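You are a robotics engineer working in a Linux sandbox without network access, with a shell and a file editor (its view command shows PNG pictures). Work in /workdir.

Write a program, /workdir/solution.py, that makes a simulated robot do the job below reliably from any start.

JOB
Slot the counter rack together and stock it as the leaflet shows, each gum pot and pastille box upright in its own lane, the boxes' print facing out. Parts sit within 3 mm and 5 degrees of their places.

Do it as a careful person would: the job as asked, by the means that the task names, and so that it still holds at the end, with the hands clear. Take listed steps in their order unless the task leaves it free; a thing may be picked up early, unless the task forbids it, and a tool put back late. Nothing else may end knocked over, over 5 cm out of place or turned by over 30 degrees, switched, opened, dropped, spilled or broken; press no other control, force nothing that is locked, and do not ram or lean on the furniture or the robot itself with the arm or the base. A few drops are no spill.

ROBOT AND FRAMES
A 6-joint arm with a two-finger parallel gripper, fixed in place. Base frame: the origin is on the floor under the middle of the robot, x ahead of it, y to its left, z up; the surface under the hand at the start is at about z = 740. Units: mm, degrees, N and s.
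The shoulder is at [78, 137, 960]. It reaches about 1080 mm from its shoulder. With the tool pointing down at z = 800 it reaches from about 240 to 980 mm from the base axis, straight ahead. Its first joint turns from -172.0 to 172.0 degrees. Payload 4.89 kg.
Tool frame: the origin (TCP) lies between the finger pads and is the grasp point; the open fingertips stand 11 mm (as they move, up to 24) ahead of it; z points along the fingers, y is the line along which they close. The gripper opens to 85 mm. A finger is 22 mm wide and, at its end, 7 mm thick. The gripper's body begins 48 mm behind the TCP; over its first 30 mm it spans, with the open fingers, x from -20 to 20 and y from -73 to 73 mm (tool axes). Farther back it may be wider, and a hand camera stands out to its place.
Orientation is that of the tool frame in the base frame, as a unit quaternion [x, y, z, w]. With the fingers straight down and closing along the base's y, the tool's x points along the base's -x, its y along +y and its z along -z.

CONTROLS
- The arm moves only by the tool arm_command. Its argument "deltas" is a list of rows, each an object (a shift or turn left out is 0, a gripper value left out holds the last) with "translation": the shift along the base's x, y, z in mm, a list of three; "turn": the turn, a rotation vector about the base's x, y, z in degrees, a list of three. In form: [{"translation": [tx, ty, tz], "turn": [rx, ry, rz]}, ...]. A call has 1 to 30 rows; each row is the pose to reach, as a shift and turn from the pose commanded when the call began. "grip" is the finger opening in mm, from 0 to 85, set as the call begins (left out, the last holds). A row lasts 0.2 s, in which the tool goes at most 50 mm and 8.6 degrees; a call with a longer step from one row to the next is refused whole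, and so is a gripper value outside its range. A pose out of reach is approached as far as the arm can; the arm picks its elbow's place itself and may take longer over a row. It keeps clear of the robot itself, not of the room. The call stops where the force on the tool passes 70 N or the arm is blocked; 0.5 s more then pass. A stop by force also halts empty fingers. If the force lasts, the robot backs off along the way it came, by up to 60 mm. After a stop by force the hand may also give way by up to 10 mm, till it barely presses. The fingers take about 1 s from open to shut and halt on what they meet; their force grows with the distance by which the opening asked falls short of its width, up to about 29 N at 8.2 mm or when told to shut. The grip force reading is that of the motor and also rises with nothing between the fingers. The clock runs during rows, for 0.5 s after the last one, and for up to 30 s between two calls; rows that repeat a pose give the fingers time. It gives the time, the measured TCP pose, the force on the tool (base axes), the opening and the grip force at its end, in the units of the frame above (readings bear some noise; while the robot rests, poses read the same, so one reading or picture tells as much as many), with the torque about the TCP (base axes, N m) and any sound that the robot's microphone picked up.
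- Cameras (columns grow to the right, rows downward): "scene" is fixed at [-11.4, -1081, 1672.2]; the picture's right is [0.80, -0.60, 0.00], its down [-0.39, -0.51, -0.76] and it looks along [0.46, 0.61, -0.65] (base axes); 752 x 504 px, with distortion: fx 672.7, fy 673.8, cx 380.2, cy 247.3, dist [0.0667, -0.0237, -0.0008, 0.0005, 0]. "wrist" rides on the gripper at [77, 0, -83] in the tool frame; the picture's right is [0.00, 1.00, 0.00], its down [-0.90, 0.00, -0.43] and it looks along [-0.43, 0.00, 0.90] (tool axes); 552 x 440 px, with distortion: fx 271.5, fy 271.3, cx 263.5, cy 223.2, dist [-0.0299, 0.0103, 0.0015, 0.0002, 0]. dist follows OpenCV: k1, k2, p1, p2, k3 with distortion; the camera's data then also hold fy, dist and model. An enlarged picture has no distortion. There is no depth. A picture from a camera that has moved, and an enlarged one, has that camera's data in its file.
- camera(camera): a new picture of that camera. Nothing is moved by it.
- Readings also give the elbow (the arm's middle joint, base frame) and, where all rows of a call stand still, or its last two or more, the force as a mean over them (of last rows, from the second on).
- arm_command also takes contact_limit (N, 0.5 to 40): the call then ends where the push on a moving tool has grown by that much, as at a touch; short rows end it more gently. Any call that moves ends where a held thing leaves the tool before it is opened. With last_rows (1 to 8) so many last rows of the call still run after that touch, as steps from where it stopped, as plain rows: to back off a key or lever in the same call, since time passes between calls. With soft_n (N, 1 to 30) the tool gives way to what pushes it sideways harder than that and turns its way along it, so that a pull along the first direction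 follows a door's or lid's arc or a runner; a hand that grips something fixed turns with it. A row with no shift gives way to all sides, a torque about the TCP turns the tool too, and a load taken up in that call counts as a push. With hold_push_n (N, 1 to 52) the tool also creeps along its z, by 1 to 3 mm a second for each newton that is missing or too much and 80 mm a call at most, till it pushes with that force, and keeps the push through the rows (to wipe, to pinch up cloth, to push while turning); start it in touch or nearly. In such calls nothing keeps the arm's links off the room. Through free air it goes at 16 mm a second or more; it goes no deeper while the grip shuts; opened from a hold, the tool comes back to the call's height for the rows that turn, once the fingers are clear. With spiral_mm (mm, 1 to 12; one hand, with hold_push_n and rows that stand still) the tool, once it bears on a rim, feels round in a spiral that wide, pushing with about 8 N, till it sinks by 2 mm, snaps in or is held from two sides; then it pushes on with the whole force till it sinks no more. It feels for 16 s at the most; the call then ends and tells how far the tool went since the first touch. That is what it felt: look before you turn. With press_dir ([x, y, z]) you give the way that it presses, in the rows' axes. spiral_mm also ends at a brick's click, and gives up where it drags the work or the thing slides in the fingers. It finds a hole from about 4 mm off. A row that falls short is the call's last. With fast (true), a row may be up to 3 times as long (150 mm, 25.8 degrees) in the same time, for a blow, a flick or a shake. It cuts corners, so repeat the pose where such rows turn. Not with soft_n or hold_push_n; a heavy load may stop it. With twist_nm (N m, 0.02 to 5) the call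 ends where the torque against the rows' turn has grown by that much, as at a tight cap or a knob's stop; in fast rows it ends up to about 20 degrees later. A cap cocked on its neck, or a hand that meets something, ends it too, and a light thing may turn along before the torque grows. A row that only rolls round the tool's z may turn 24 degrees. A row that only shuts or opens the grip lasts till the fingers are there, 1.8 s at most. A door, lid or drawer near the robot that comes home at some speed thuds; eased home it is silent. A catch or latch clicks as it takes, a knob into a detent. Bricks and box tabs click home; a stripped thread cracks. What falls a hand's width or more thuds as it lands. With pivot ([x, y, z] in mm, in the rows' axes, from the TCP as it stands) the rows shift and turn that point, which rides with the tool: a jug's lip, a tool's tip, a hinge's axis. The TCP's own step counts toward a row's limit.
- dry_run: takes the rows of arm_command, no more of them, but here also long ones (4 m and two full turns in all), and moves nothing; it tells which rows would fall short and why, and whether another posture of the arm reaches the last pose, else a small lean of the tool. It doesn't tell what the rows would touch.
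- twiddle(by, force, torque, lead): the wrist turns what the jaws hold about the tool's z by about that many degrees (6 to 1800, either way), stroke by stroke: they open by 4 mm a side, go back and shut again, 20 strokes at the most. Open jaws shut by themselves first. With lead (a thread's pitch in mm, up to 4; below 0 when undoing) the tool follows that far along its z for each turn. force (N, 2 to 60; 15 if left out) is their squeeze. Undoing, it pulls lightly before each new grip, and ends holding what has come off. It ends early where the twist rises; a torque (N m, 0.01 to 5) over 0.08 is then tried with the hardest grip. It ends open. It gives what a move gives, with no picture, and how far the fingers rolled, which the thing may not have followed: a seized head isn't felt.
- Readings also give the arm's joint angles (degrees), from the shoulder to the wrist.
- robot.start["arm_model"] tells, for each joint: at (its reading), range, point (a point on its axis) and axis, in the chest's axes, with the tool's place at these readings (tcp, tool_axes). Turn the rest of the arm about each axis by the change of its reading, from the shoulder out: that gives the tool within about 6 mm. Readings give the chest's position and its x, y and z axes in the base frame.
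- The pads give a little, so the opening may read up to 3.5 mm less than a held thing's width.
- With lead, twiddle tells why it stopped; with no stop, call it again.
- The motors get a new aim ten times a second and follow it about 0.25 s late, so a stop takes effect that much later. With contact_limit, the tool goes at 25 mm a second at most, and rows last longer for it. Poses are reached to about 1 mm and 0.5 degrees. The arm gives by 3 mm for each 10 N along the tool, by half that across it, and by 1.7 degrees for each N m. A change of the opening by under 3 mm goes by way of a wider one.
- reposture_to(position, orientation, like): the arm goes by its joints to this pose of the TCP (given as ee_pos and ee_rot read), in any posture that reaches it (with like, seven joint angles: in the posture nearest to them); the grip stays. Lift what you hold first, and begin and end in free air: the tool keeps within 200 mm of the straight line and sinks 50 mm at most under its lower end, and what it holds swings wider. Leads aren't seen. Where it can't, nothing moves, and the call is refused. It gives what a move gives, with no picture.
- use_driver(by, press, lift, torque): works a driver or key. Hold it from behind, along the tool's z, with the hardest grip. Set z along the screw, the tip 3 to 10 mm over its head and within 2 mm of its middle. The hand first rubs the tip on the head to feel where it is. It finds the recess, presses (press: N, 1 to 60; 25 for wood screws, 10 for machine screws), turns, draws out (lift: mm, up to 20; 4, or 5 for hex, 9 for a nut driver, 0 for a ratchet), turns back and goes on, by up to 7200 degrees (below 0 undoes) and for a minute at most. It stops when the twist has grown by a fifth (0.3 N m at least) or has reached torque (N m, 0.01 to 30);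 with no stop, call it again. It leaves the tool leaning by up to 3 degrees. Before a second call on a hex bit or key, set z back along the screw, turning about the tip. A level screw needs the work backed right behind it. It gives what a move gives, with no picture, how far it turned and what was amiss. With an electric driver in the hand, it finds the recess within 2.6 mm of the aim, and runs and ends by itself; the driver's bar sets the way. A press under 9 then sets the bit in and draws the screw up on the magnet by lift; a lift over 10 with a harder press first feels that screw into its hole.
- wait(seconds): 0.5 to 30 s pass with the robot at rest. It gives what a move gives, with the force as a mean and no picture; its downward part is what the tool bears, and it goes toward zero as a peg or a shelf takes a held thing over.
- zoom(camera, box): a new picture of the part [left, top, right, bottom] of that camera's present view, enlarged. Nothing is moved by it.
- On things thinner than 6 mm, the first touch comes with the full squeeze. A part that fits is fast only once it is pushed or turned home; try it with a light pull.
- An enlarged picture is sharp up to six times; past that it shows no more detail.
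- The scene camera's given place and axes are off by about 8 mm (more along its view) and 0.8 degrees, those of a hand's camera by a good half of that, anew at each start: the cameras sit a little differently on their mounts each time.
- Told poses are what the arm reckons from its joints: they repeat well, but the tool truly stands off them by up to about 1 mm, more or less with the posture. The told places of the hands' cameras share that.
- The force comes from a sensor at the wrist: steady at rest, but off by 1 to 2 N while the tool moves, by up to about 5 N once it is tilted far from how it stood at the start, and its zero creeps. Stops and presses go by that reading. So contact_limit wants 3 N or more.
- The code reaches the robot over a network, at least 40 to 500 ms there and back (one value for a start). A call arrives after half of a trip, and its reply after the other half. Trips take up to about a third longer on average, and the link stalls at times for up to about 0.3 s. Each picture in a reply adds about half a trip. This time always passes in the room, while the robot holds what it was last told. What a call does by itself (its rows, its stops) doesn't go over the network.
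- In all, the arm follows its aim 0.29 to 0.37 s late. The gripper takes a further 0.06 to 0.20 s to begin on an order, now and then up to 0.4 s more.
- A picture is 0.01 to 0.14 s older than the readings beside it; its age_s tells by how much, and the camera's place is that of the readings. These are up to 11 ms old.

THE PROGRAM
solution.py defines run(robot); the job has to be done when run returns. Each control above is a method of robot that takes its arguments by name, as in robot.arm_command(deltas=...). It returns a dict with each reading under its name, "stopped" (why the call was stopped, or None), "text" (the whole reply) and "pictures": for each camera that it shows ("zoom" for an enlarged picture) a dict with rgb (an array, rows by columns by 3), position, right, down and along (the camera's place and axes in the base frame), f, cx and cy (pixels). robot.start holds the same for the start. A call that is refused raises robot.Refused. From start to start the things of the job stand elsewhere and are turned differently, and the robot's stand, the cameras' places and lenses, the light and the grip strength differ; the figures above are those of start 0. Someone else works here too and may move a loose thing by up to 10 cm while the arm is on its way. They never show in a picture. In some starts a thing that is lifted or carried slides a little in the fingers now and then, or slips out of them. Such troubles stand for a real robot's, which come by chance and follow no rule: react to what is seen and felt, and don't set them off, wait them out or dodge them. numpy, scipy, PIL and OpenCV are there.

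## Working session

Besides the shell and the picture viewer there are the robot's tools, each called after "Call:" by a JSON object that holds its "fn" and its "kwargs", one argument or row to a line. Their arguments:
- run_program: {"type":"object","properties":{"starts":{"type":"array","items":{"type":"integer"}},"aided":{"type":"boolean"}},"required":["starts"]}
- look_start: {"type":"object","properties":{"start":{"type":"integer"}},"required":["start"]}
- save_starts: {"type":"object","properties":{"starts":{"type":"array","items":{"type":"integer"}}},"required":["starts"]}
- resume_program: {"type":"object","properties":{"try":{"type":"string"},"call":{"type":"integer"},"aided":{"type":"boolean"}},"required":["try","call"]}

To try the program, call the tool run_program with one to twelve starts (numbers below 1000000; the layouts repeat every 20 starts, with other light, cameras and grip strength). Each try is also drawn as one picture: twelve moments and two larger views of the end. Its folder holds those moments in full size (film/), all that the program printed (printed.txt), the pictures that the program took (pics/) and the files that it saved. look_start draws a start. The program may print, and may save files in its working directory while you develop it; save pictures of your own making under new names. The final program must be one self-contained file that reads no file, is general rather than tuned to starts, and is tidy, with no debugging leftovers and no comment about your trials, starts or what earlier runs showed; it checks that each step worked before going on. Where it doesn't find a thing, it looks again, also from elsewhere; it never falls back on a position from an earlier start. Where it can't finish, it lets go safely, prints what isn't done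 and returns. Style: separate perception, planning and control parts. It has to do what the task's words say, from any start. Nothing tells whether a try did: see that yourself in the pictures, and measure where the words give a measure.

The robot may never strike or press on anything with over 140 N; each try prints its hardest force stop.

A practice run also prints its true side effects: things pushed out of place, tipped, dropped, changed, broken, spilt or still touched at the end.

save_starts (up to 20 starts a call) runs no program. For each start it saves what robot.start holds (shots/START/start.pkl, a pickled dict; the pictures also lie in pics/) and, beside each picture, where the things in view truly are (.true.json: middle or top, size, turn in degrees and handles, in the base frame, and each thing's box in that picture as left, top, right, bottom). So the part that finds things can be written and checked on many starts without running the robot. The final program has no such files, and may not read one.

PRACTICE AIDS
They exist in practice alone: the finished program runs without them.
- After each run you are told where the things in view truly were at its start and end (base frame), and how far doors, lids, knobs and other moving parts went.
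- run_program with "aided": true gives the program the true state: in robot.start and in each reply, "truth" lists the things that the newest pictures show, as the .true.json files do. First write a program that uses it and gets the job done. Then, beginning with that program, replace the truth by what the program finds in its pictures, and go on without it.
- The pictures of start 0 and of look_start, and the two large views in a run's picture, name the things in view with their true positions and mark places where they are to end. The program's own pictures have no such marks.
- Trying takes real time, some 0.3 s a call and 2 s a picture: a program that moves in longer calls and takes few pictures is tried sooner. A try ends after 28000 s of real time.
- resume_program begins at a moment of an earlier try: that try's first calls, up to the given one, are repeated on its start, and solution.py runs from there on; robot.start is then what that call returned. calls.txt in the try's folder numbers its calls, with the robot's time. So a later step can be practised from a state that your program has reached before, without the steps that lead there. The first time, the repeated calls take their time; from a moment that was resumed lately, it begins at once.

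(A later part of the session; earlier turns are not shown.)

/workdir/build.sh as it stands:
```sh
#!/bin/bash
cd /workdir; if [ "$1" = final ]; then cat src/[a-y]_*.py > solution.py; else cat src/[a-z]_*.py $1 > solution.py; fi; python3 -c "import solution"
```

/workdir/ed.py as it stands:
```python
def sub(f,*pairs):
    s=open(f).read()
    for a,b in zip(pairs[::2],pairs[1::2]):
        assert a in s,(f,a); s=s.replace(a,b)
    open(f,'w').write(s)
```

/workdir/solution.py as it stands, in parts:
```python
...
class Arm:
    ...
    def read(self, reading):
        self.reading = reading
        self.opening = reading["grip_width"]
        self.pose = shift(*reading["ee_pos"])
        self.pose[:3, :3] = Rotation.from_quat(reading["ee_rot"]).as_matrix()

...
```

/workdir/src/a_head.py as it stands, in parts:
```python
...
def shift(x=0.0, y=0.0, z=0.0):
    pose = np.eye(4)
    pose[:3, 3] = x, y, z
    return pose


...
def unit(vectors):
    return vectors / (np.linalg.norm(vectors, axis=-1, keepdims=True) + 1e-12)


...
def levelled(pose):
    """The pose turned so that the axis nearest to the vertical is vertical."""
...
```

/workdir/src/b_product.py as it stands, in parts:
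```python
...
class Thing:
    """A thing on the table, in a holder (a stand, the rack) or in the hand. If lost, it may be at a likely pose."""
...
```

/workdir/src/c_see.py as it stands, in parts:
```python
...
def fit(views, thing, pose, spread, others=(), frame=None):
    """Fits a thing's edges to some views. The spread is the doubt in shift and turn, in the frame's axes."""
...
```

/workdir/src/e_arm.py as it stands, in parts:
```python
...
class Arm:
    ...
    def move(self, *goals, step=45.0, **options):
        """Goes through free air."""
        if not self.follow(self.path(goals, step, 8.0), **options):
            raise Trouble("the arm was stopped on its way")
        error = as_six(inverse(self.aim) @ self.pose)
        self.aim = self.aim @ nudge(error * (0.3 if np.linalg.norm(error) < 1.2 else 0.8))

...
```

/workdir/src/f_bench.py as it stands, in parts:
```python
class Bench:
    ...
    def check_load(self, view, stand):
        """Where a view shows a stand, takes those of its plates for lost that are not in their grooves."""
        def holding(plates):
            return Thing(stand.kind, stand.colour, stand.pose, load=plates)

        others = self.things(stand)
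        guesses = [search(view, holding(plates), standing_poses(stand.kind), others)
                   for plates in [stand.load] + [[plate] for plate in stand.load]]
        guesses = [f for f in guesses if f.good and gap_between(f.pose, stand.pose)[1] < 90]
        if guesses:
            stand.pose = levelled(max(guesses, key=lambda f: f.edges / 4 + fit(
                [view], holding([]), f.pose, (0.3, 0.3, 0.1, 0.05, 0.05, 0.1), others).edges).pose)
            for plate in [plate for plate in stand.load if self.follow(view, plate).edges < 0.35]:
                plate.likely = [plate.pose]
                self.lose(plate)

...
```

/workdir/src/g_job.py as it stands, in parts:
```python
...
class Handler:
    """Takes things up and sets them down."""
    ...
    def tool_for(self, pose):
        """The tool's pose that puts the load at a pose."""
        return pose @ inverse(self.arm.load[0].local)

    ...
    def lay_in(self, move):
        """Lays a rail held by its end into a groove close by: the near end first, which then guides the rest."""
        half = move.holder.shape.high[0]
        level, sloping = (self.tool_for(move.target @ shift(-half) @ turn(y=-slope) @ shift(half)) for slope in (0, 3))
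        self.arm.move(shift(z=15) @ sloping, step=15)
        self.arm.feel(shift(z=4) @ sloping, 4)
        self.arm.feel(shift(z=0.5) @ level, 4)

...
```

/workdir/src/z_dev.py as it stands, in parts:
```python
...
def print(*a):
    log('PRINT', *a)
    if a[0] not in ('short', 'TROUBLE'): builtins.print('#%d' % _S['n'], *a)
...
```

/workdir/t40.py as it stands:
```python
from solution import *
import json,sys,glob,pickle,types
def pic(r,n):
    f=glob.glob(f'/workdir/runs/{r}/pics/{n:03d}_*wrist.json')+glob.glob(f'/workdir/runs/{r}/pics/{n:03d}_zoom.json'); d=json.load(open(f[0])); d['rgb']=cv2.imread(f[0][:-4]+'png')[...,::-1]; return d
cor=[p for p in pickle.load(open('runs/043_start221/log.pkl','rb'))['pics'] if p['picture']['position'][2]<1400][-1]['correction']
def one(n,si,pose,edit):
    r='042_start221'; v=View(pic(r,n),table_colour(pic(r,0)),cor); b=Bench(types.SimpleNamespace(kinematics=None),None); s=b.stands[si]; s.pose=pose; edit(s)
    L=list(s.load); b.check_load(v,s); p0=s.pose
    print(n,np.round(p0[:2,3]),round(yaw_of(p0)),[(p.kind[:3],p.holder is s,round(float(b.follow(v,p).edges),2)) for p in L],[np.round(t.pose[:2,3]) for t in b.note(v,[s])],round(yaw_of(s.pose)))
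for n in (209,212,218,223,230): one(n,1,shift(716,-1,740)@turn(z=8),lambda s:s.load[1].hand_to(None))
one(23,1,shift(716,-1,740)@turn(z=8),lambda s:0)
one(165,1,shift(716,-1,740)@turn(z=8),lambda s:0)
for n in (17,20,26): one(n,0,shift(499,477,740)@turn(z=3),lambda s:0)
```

```bash
cd /workdir && python3 - <<'E'
from ed import sub
sub('src/f_bench.py','''        def holding(plates):
            return Thing(stand.kind, stand.colour, stand.pose, load=plates)

''','''        def holding(plates):
            return Thing(stand.kind, stand.colour, stand.pose, load=plates)

        def merit(guess):
            bare = fit([view], holding([]), guess.pose, (0.3, 0.3, 0.1, 0.05, 0.05, 0.1), others)
            return bare.edges + guess.edges / 4

''','''            stand.pose = levelled(max(guesses, key=lambda f: f.edges / 4 + fit(
                [view], holding([]), f.pose, (0.3, 0.3, 0.1, 0.05, 0.05, 0.1), others).edges).pose)
''','''            stand.pose = levelled(max(guesses, key=merit).pose)
''','.edges < 0.35]:','.edges < 0.27]:')
sub('src/g_job.py','''        self.arm.move(shift(z=15) @ sloping, step=15)
''','''        self.arm.move(shift(z=14) @ self.arm.aim, shift(z=28) @ sloping, step=15)
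''')
E
cat slides.py | head -30; cat > drag.py <<'E'


_lay = Handler.lay_in
_dragged = []
def _lay_in(self, move):
    if not _dragged:
        _dragged.append(1)
        arm = self.arm
        way = unit((self.tool_for(move.target) - arm.aim)[:3, 3] * (1, 1, 0))
        arm.move(shift(z=-9) @ arm.aim, step=4)
        arm.move(shift(*22 * way) @ arm.aim, step=5)
        arm.move(shift(z=9) @ arm.aim, step=4)
    _lay(self, move)
Handler.lay_in = _lay_in
E
./build.sh drag.py; for r in runs/040*; do echo -n "${r##*start}:$(grep -c '>> lay_in' $r/log.txt)/$(grep -c 'MOVE yellow' $r/log.txt) "; done
```

```text
# dev hook: takes parts with an offset that the program does not know of
import random, dataclasses
_take = Handler.take; _rnd = random.Random(6)
def _stake(self, move):
    g = move.grasp
    if g.at_end or g.edgewise or tilt_of(move.source) > 5: return _take(self, move)
    k = move.thing.kind
    if move.thing.holder is self.bench.base: return _take(self, move)
    s = _rnd.uniform(5, 10); p = {'divider': _rnd.choice([3.5, -3]), 'side panel': _rnd.choice([3, -3])}.get(k, 0)
    if move.thing is self.bench.parts[0]: p = 3.5
    c = shift(*apply(g.tool, (0, 0, fingertip(g.width) - 9)))
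    real = dataclasses.replace(g, tool=shift(z=s) @ c @ turn(y=-p) @ inverse(c) @ g.tool @ shift(_rnd.choice([-6, 6]) * (k == 'pot')))
    log('NOTE slide', round(s, 1), p)
    _take(self, dataclasses.replace(move, grasp=real))
    move.thing.local = move.thing.local @ real.tool @ inverse(g.tool); self.way_back.grasp = g
Handler.take = _stake
172:0/2 173:1/3 174:0/2 175:1/3 176:1/3 177:0/2 178:1/3 179:1/3 180:1/3 181:1/3 182:1/3 183:0/2 
```

Call:
{"fn": "run_program", "kwargs": {
  "starts": [181,175,178,180],
  "aided": true
}}

```text
start 181: the program ran to its end; ended at 856 s after 368 calls; force stops 0; side effects: none; picture: runs/044_start181/film.png
truly, at the start (base frame, mm): rack base middle [600.0, 236.0, 761.0], turned 31.0 degrees; side panel middle [496.0, 534.0, 795.0], turned 3.0 degrees; lane divider middle [500.0, 458.0, 778.0], turned 3.0 degrees; lane divider middle [498.0, 496.0, 778.0], turned 3.0 degrees; side panel middle [502.0, 420.0, 795.0], turned 3.0 degrees; price rail middle [711.0, 36.0, 762.0], turned 8.0 degrees; price rail middle [716.0, -1.0, 762.0], turned 8.0 degrees; header board middle [721.0, -39.0, 813.0], turned 8.0 degrees; gum pot middle [531.0, -262.0, 775.0], turned -45.0 degrees; gum pot middle [776.0, -268.0, 775.0], turned 61.0 degrees; gum pot middle [589.0, -154.0, 775.0], turned -115.0 degrees; pastille box middle [616.0, 575.0, 780.0], turned -155.0 degrees; pastille box middle [707.0, 502.0, 780.0], turned -73.0 degrees; pastille box middle [538.0, 654.0, 780.0], turned 89.0 degrees; grooved stand middle [716.0, -1.0, 749.0], turned -82.0 degrees; grooved stand middle [499.0, 477.0, 749.0], turned -87.0 degrees
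truly, at the end (base frame, mm): rack base middle [600.0, 236.0, 761.0], turned 31.0 degrees; side panel middle [684.0, 286.0, 795.0], turned 121.0 degrees; lane divider middle [572.0, 220.0, 778.0], turned 121.0 degrees; lane divider middle [628.0, 253.0, 778.0], turned 121.0 degrees; side panel middle [516.0, 187.0, 795.0], turned 121.0 degrees; price rail middle [600.0, 237.0, 797.0], turned 30.0 degrees; price rail middle [627.0, 191.0, 772.0], turned 30.0 degrees; header board middle [573.0, 282.0, 848.0], turned 31.0 degrees; gum pot middle [559.0, 179.0, 793.0], turned 136.0 degrees; gum pot middle [615.0, 212.0, 793.0], turned -170.0 degrees; gum pot middle [671.0, 245.0, 793.0], turned 16.0 degrees; pastille box middle [531.0, 226.0, 823.0], turned 31.0 degrees; pastille box middle [587.0, 260.0, 823.0], turned -149.0 degrees; pastille box middle [642.0, 293.0, 823.0], turned 31.0 degrees; grooved stand middle [714.0, 19.0, 749.0], turned -83.0 degrees; leaflet middle [895.0, 302.0, 873.0], turned -93.0 degrees
#368 The rack is built and stocked.

start 175: the program ran to its end; ended at 853 s after 369 calls; force stops 0; side effects: none; picture: runs/044_start175/film.png
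truly, at the start (base frame, mm): rack base middle [700.0, -148.0, 761.0], turned -2.0 degrees; side panel middle [553.0, 176.0, 795.0], turned -14.0 degrees; lane divider middle [535.0, 103.0, 778.0], turned -14.0 degrees; lane divider middle [544.0, 139.0, 778.0], turned -14.0 degrees; side panel middle [526.0, 66.0, 795.0], turned -14.0 degrees; price rail middle [588.0, -319.0, 762.0], turned 13.0 degrees; price rail middle [596.0, -356.0, 762.0], turned 13.0 degrees; header board middle [605.0, -393.0, 813.0], turned 13.0 degrees; gum pot middle [401.0, -509.0, 775.0], turned 58.0 degrees; gum pot middle [758.0, -448.0, 775.0], turned -156.0 degrees; gum pot middle [477.0, -574.0, 775.0], turned 33.0 degrees; pastille box middle [507.0, -13.0, 780.0], turned -37.0 degrees; pastille box middle [669.0, -4.0, 780.0], turned -114.0 degrees; pastille box middle [779.0, -14.0, 780.0], turned 35.0 degrees; grooved stand middle [540.0, 121.0, 749.0], turned -104.0 degrees
truly, at the end (base frame, mm): rack base middle [700.0, -145.0, 761.0], turned -2.0 degrees; side panel middle [798.0, -148.0, 795.0], turned 88.0 degrees; lane divider middle [668.0, -144.0, 778.0], turned 88.0 degrees; lane divider middle [733.0, -145.0, 778.0], turned 88.0 degrees; side panel middle [603.0, -142.0, 795.0], turned 88.0 degrees; price rail middle [700.0, -144.0, 797.0], turned -2.0 degrees; price rail middle [699.0, -198.0, 772.0], turned -2.0 degrees; header board middle [702.0, -92.0, 848.0], turned -2.0 degrees; gum pot middle [635.0, -171.0, 793.0], turned -125.0 degrees; gum pot middle [700.0, -172.0, 793.0], turned -47.0 degrees; gum pot middle [765.0, -174.0, 793.0], turned 162.0 degrees; pastille box middle [637.0, -114.0, 823.0], turned 179.0 degrees; pastille box middle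 [702.0, -117.0, 823.0], turned 178.0 degrees; pastille box middle [766.0, -119.0, 823.0], turned -1.0 degrees; grooved stand middle [592.0, -337.0, 749.0], turned -77.0 degrees; leaflet middle [961.0, -172.0, 873.0], turned -87.0 degrees
#369 The rack is built and stocked.

start 178: the program ran to its end; ended at 983 s after 387 calls; force stops 0; side effects: none; picture: runs/044_start178/film.png
truly, at the start (base frame, mm): rack base middle [531.0, -221.0, 761.0], turned -179.0 degrees; side panel middle [441.0, 35.0, 795.0], turned 33.0 degrees; lane divider middle [483.0, -29.0, 778.0], turned 33.0 degrees; lane divider middle [462.0, 3.0, 778.0], turned 33.0 degrees; side panel middle [504.0, -60.0, 795.0], turned 33.0 degrees; price rail middle [561.0, -348.0, 762.0], turned 9.0 degrees; price rail middle [567.0, -385.0, 762.0], turned 9.0 degrees; header board middle [573.0, -423.0, 813.0], turned 9.0 degrees; gum pot middle [654.0, -607.0, 775.0], turned -81.0 degrees; gum pot middle [787.0, -503.0, 775.0], turned -62.0 degrees; gum pot middle [525.0, -504.0, 775.0], turned -110.0 degrees; pastille box middle [613.0, 247.0, 780.0], turned -47.0 degrees; pastille box middle [631.0, 32.0, 780.0], turned 79.0 degrees; pastille box middle [676.0, -94.0, 780.0], turned -9.0 degrees; grooved stand middle [472.0, -13.0, 749.0], turned -57.0 degrees; grooved stand middle [567.0, -385.0, 749.0], turned -81.0 degrees
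truly, at the end (base frame, mm): rack base middle [531.0, -222.0, 761.0], turned -179.0 degrees; side panel middle [433.0, -222.0, 795.0], turned -90.0 degrees; lane divider middle [563.0, -221.0, 778.0], turned -90.0 degrees; lane divider middle [498.0, -222.0, 778.0], turned -90.0 degrees; side panel middle [628.0, -221.0, 795.0], turned -89.0 degrees; price rail middle [531.0, -223.0, 797.0], turned 0.0 degrees; price rail middle [530.0, -168.0, 772.0], turned -180.0 degrees; header board middle [531.0, -274.0, 848.0], turned 1.0 degrees; gum pot middle [596.0, -193.0, 793.0], turned -92.0 degrees; gum pot middle [531.0, -193.0, 793.0], turned -94.0 degrees; gum pot middle [466.0, -193.0, 793.0], turned -160.0 degrees; pastille box middle [596.0, -247.0, 823.0], turned -180.0 degrees; pastille box middle [532.0, -248.0, 823.0], turned 0.0 degrees; pastille box middle [466.0, -248.0, 823.0], turned 0.0 degrees; leaflet middle [882.0, -206.0, 873.0], turned -86.0 degrees; grooved stand middle [472.0, -12.0, 749.0], turned -57.0 degrees
#387 The rack is built and stocked.

start 180: the program ran to its end; ended at 810 s after 357 calls; force stops 0; side effects: none; picture: runs/044_start180/film.png
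truly, at the start (base frame, mm): rack base middle [570.0, -216.0, 761.0], turned 2.0 degrees; side panel middle [705.0, 53.0, 795.0], turned -27.0 degrees; lane divider middle [670.0, -14.0, 778.0], turned -27.0 degrees; lane divider middle [688.0, 19.0, 778.0], turned -27.0 degrees; side panel middle [653.0, -48.0, 795.0], turned -27.0 degrees; price rail middle [679.0, -395.0, 762.0], turned 34.0 degrees; price rail middle [700.0, -427.0, 762.0], turned 34.0 degrees; header board middle [722.0, -458.0, 813.0], turned 34.0 degrees; gum pot middle [441.0, -526.0, 775.0], turned 79.0 degrees; gum pot middle [625.0, -585.0, 775.0], turned -167.0 degrees; gum pot middle [513.0, -676.0, 775.0], turned -89.0 degrees; pastille box middle [641.0, 270.0, 780.0], turned -69.0 degrees; pastille box middle [703.0, 156.0, 780.0], turned -47.0 degrees; pastille box middle [746.0, -225.0, 780.0], turned 31.0 degrees
truly, at the end (base frame, mm): rack base middle [570.0, -215.0, 761.0], turned 2.0 degrees; side panel middle [667.0, -212.0, 795.0], turned 92.0 degrees; lane divider middle [538.0, -216.0, 778.0], turned 92.0 degrees; lane divider middle [603.0, -214.0, 778.0], turned 92.0 degrees; side panel middle [473.0, -218.0, 795.0], turned 92.0 degrees; price rail middle [570.0, -214.0, 797.0], turned 2.0 degrees; price rail middle [572.0, -268.0, 772.0], turned 2.0 degrees; header board middle [569.0, -162.0, 848.0], turned 2.0 degrees; gum pot middle [506.0, -245.0, 793.0], turned -97.0 degrees; gum pot middle [571.0, -243.0, 793.0], turned -37.0 degrees; gum pot middle [636.0, -241.0, 793.0], turned 45.0 degrees; pastille box middle [505.0, -190.0, 823.0], turned -178.0 degrees; pastille box middle [569.0, -188.0, 823.0], turned -178.0 degrees; pastille box middle [634.0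, -186.0, 823.0], turned 2.0 degrees; grooved stand middle [696.0, -420.0, 749.0], turned -56.0 degrees; grooved stand middle [679.0, 3.0, 749.0], turned -117.0 degrees
#357 The rack is built and stocked.
```

```bash
cd /workdir && ./build.sh final && wc -l solution.py && awk 'length>120' solution.py | head && grep -n -i -E "truth|debug|hook|drag\b|open\(|imwrite|\.save\(" solution.py | head -20; cp -r src src_bak_v2; cp solution.py final_v2.py; python3 -c "import ast;ast.parse(open('solution.py').read());print('ok')"
```

```text
2191 solution.py
ok
```

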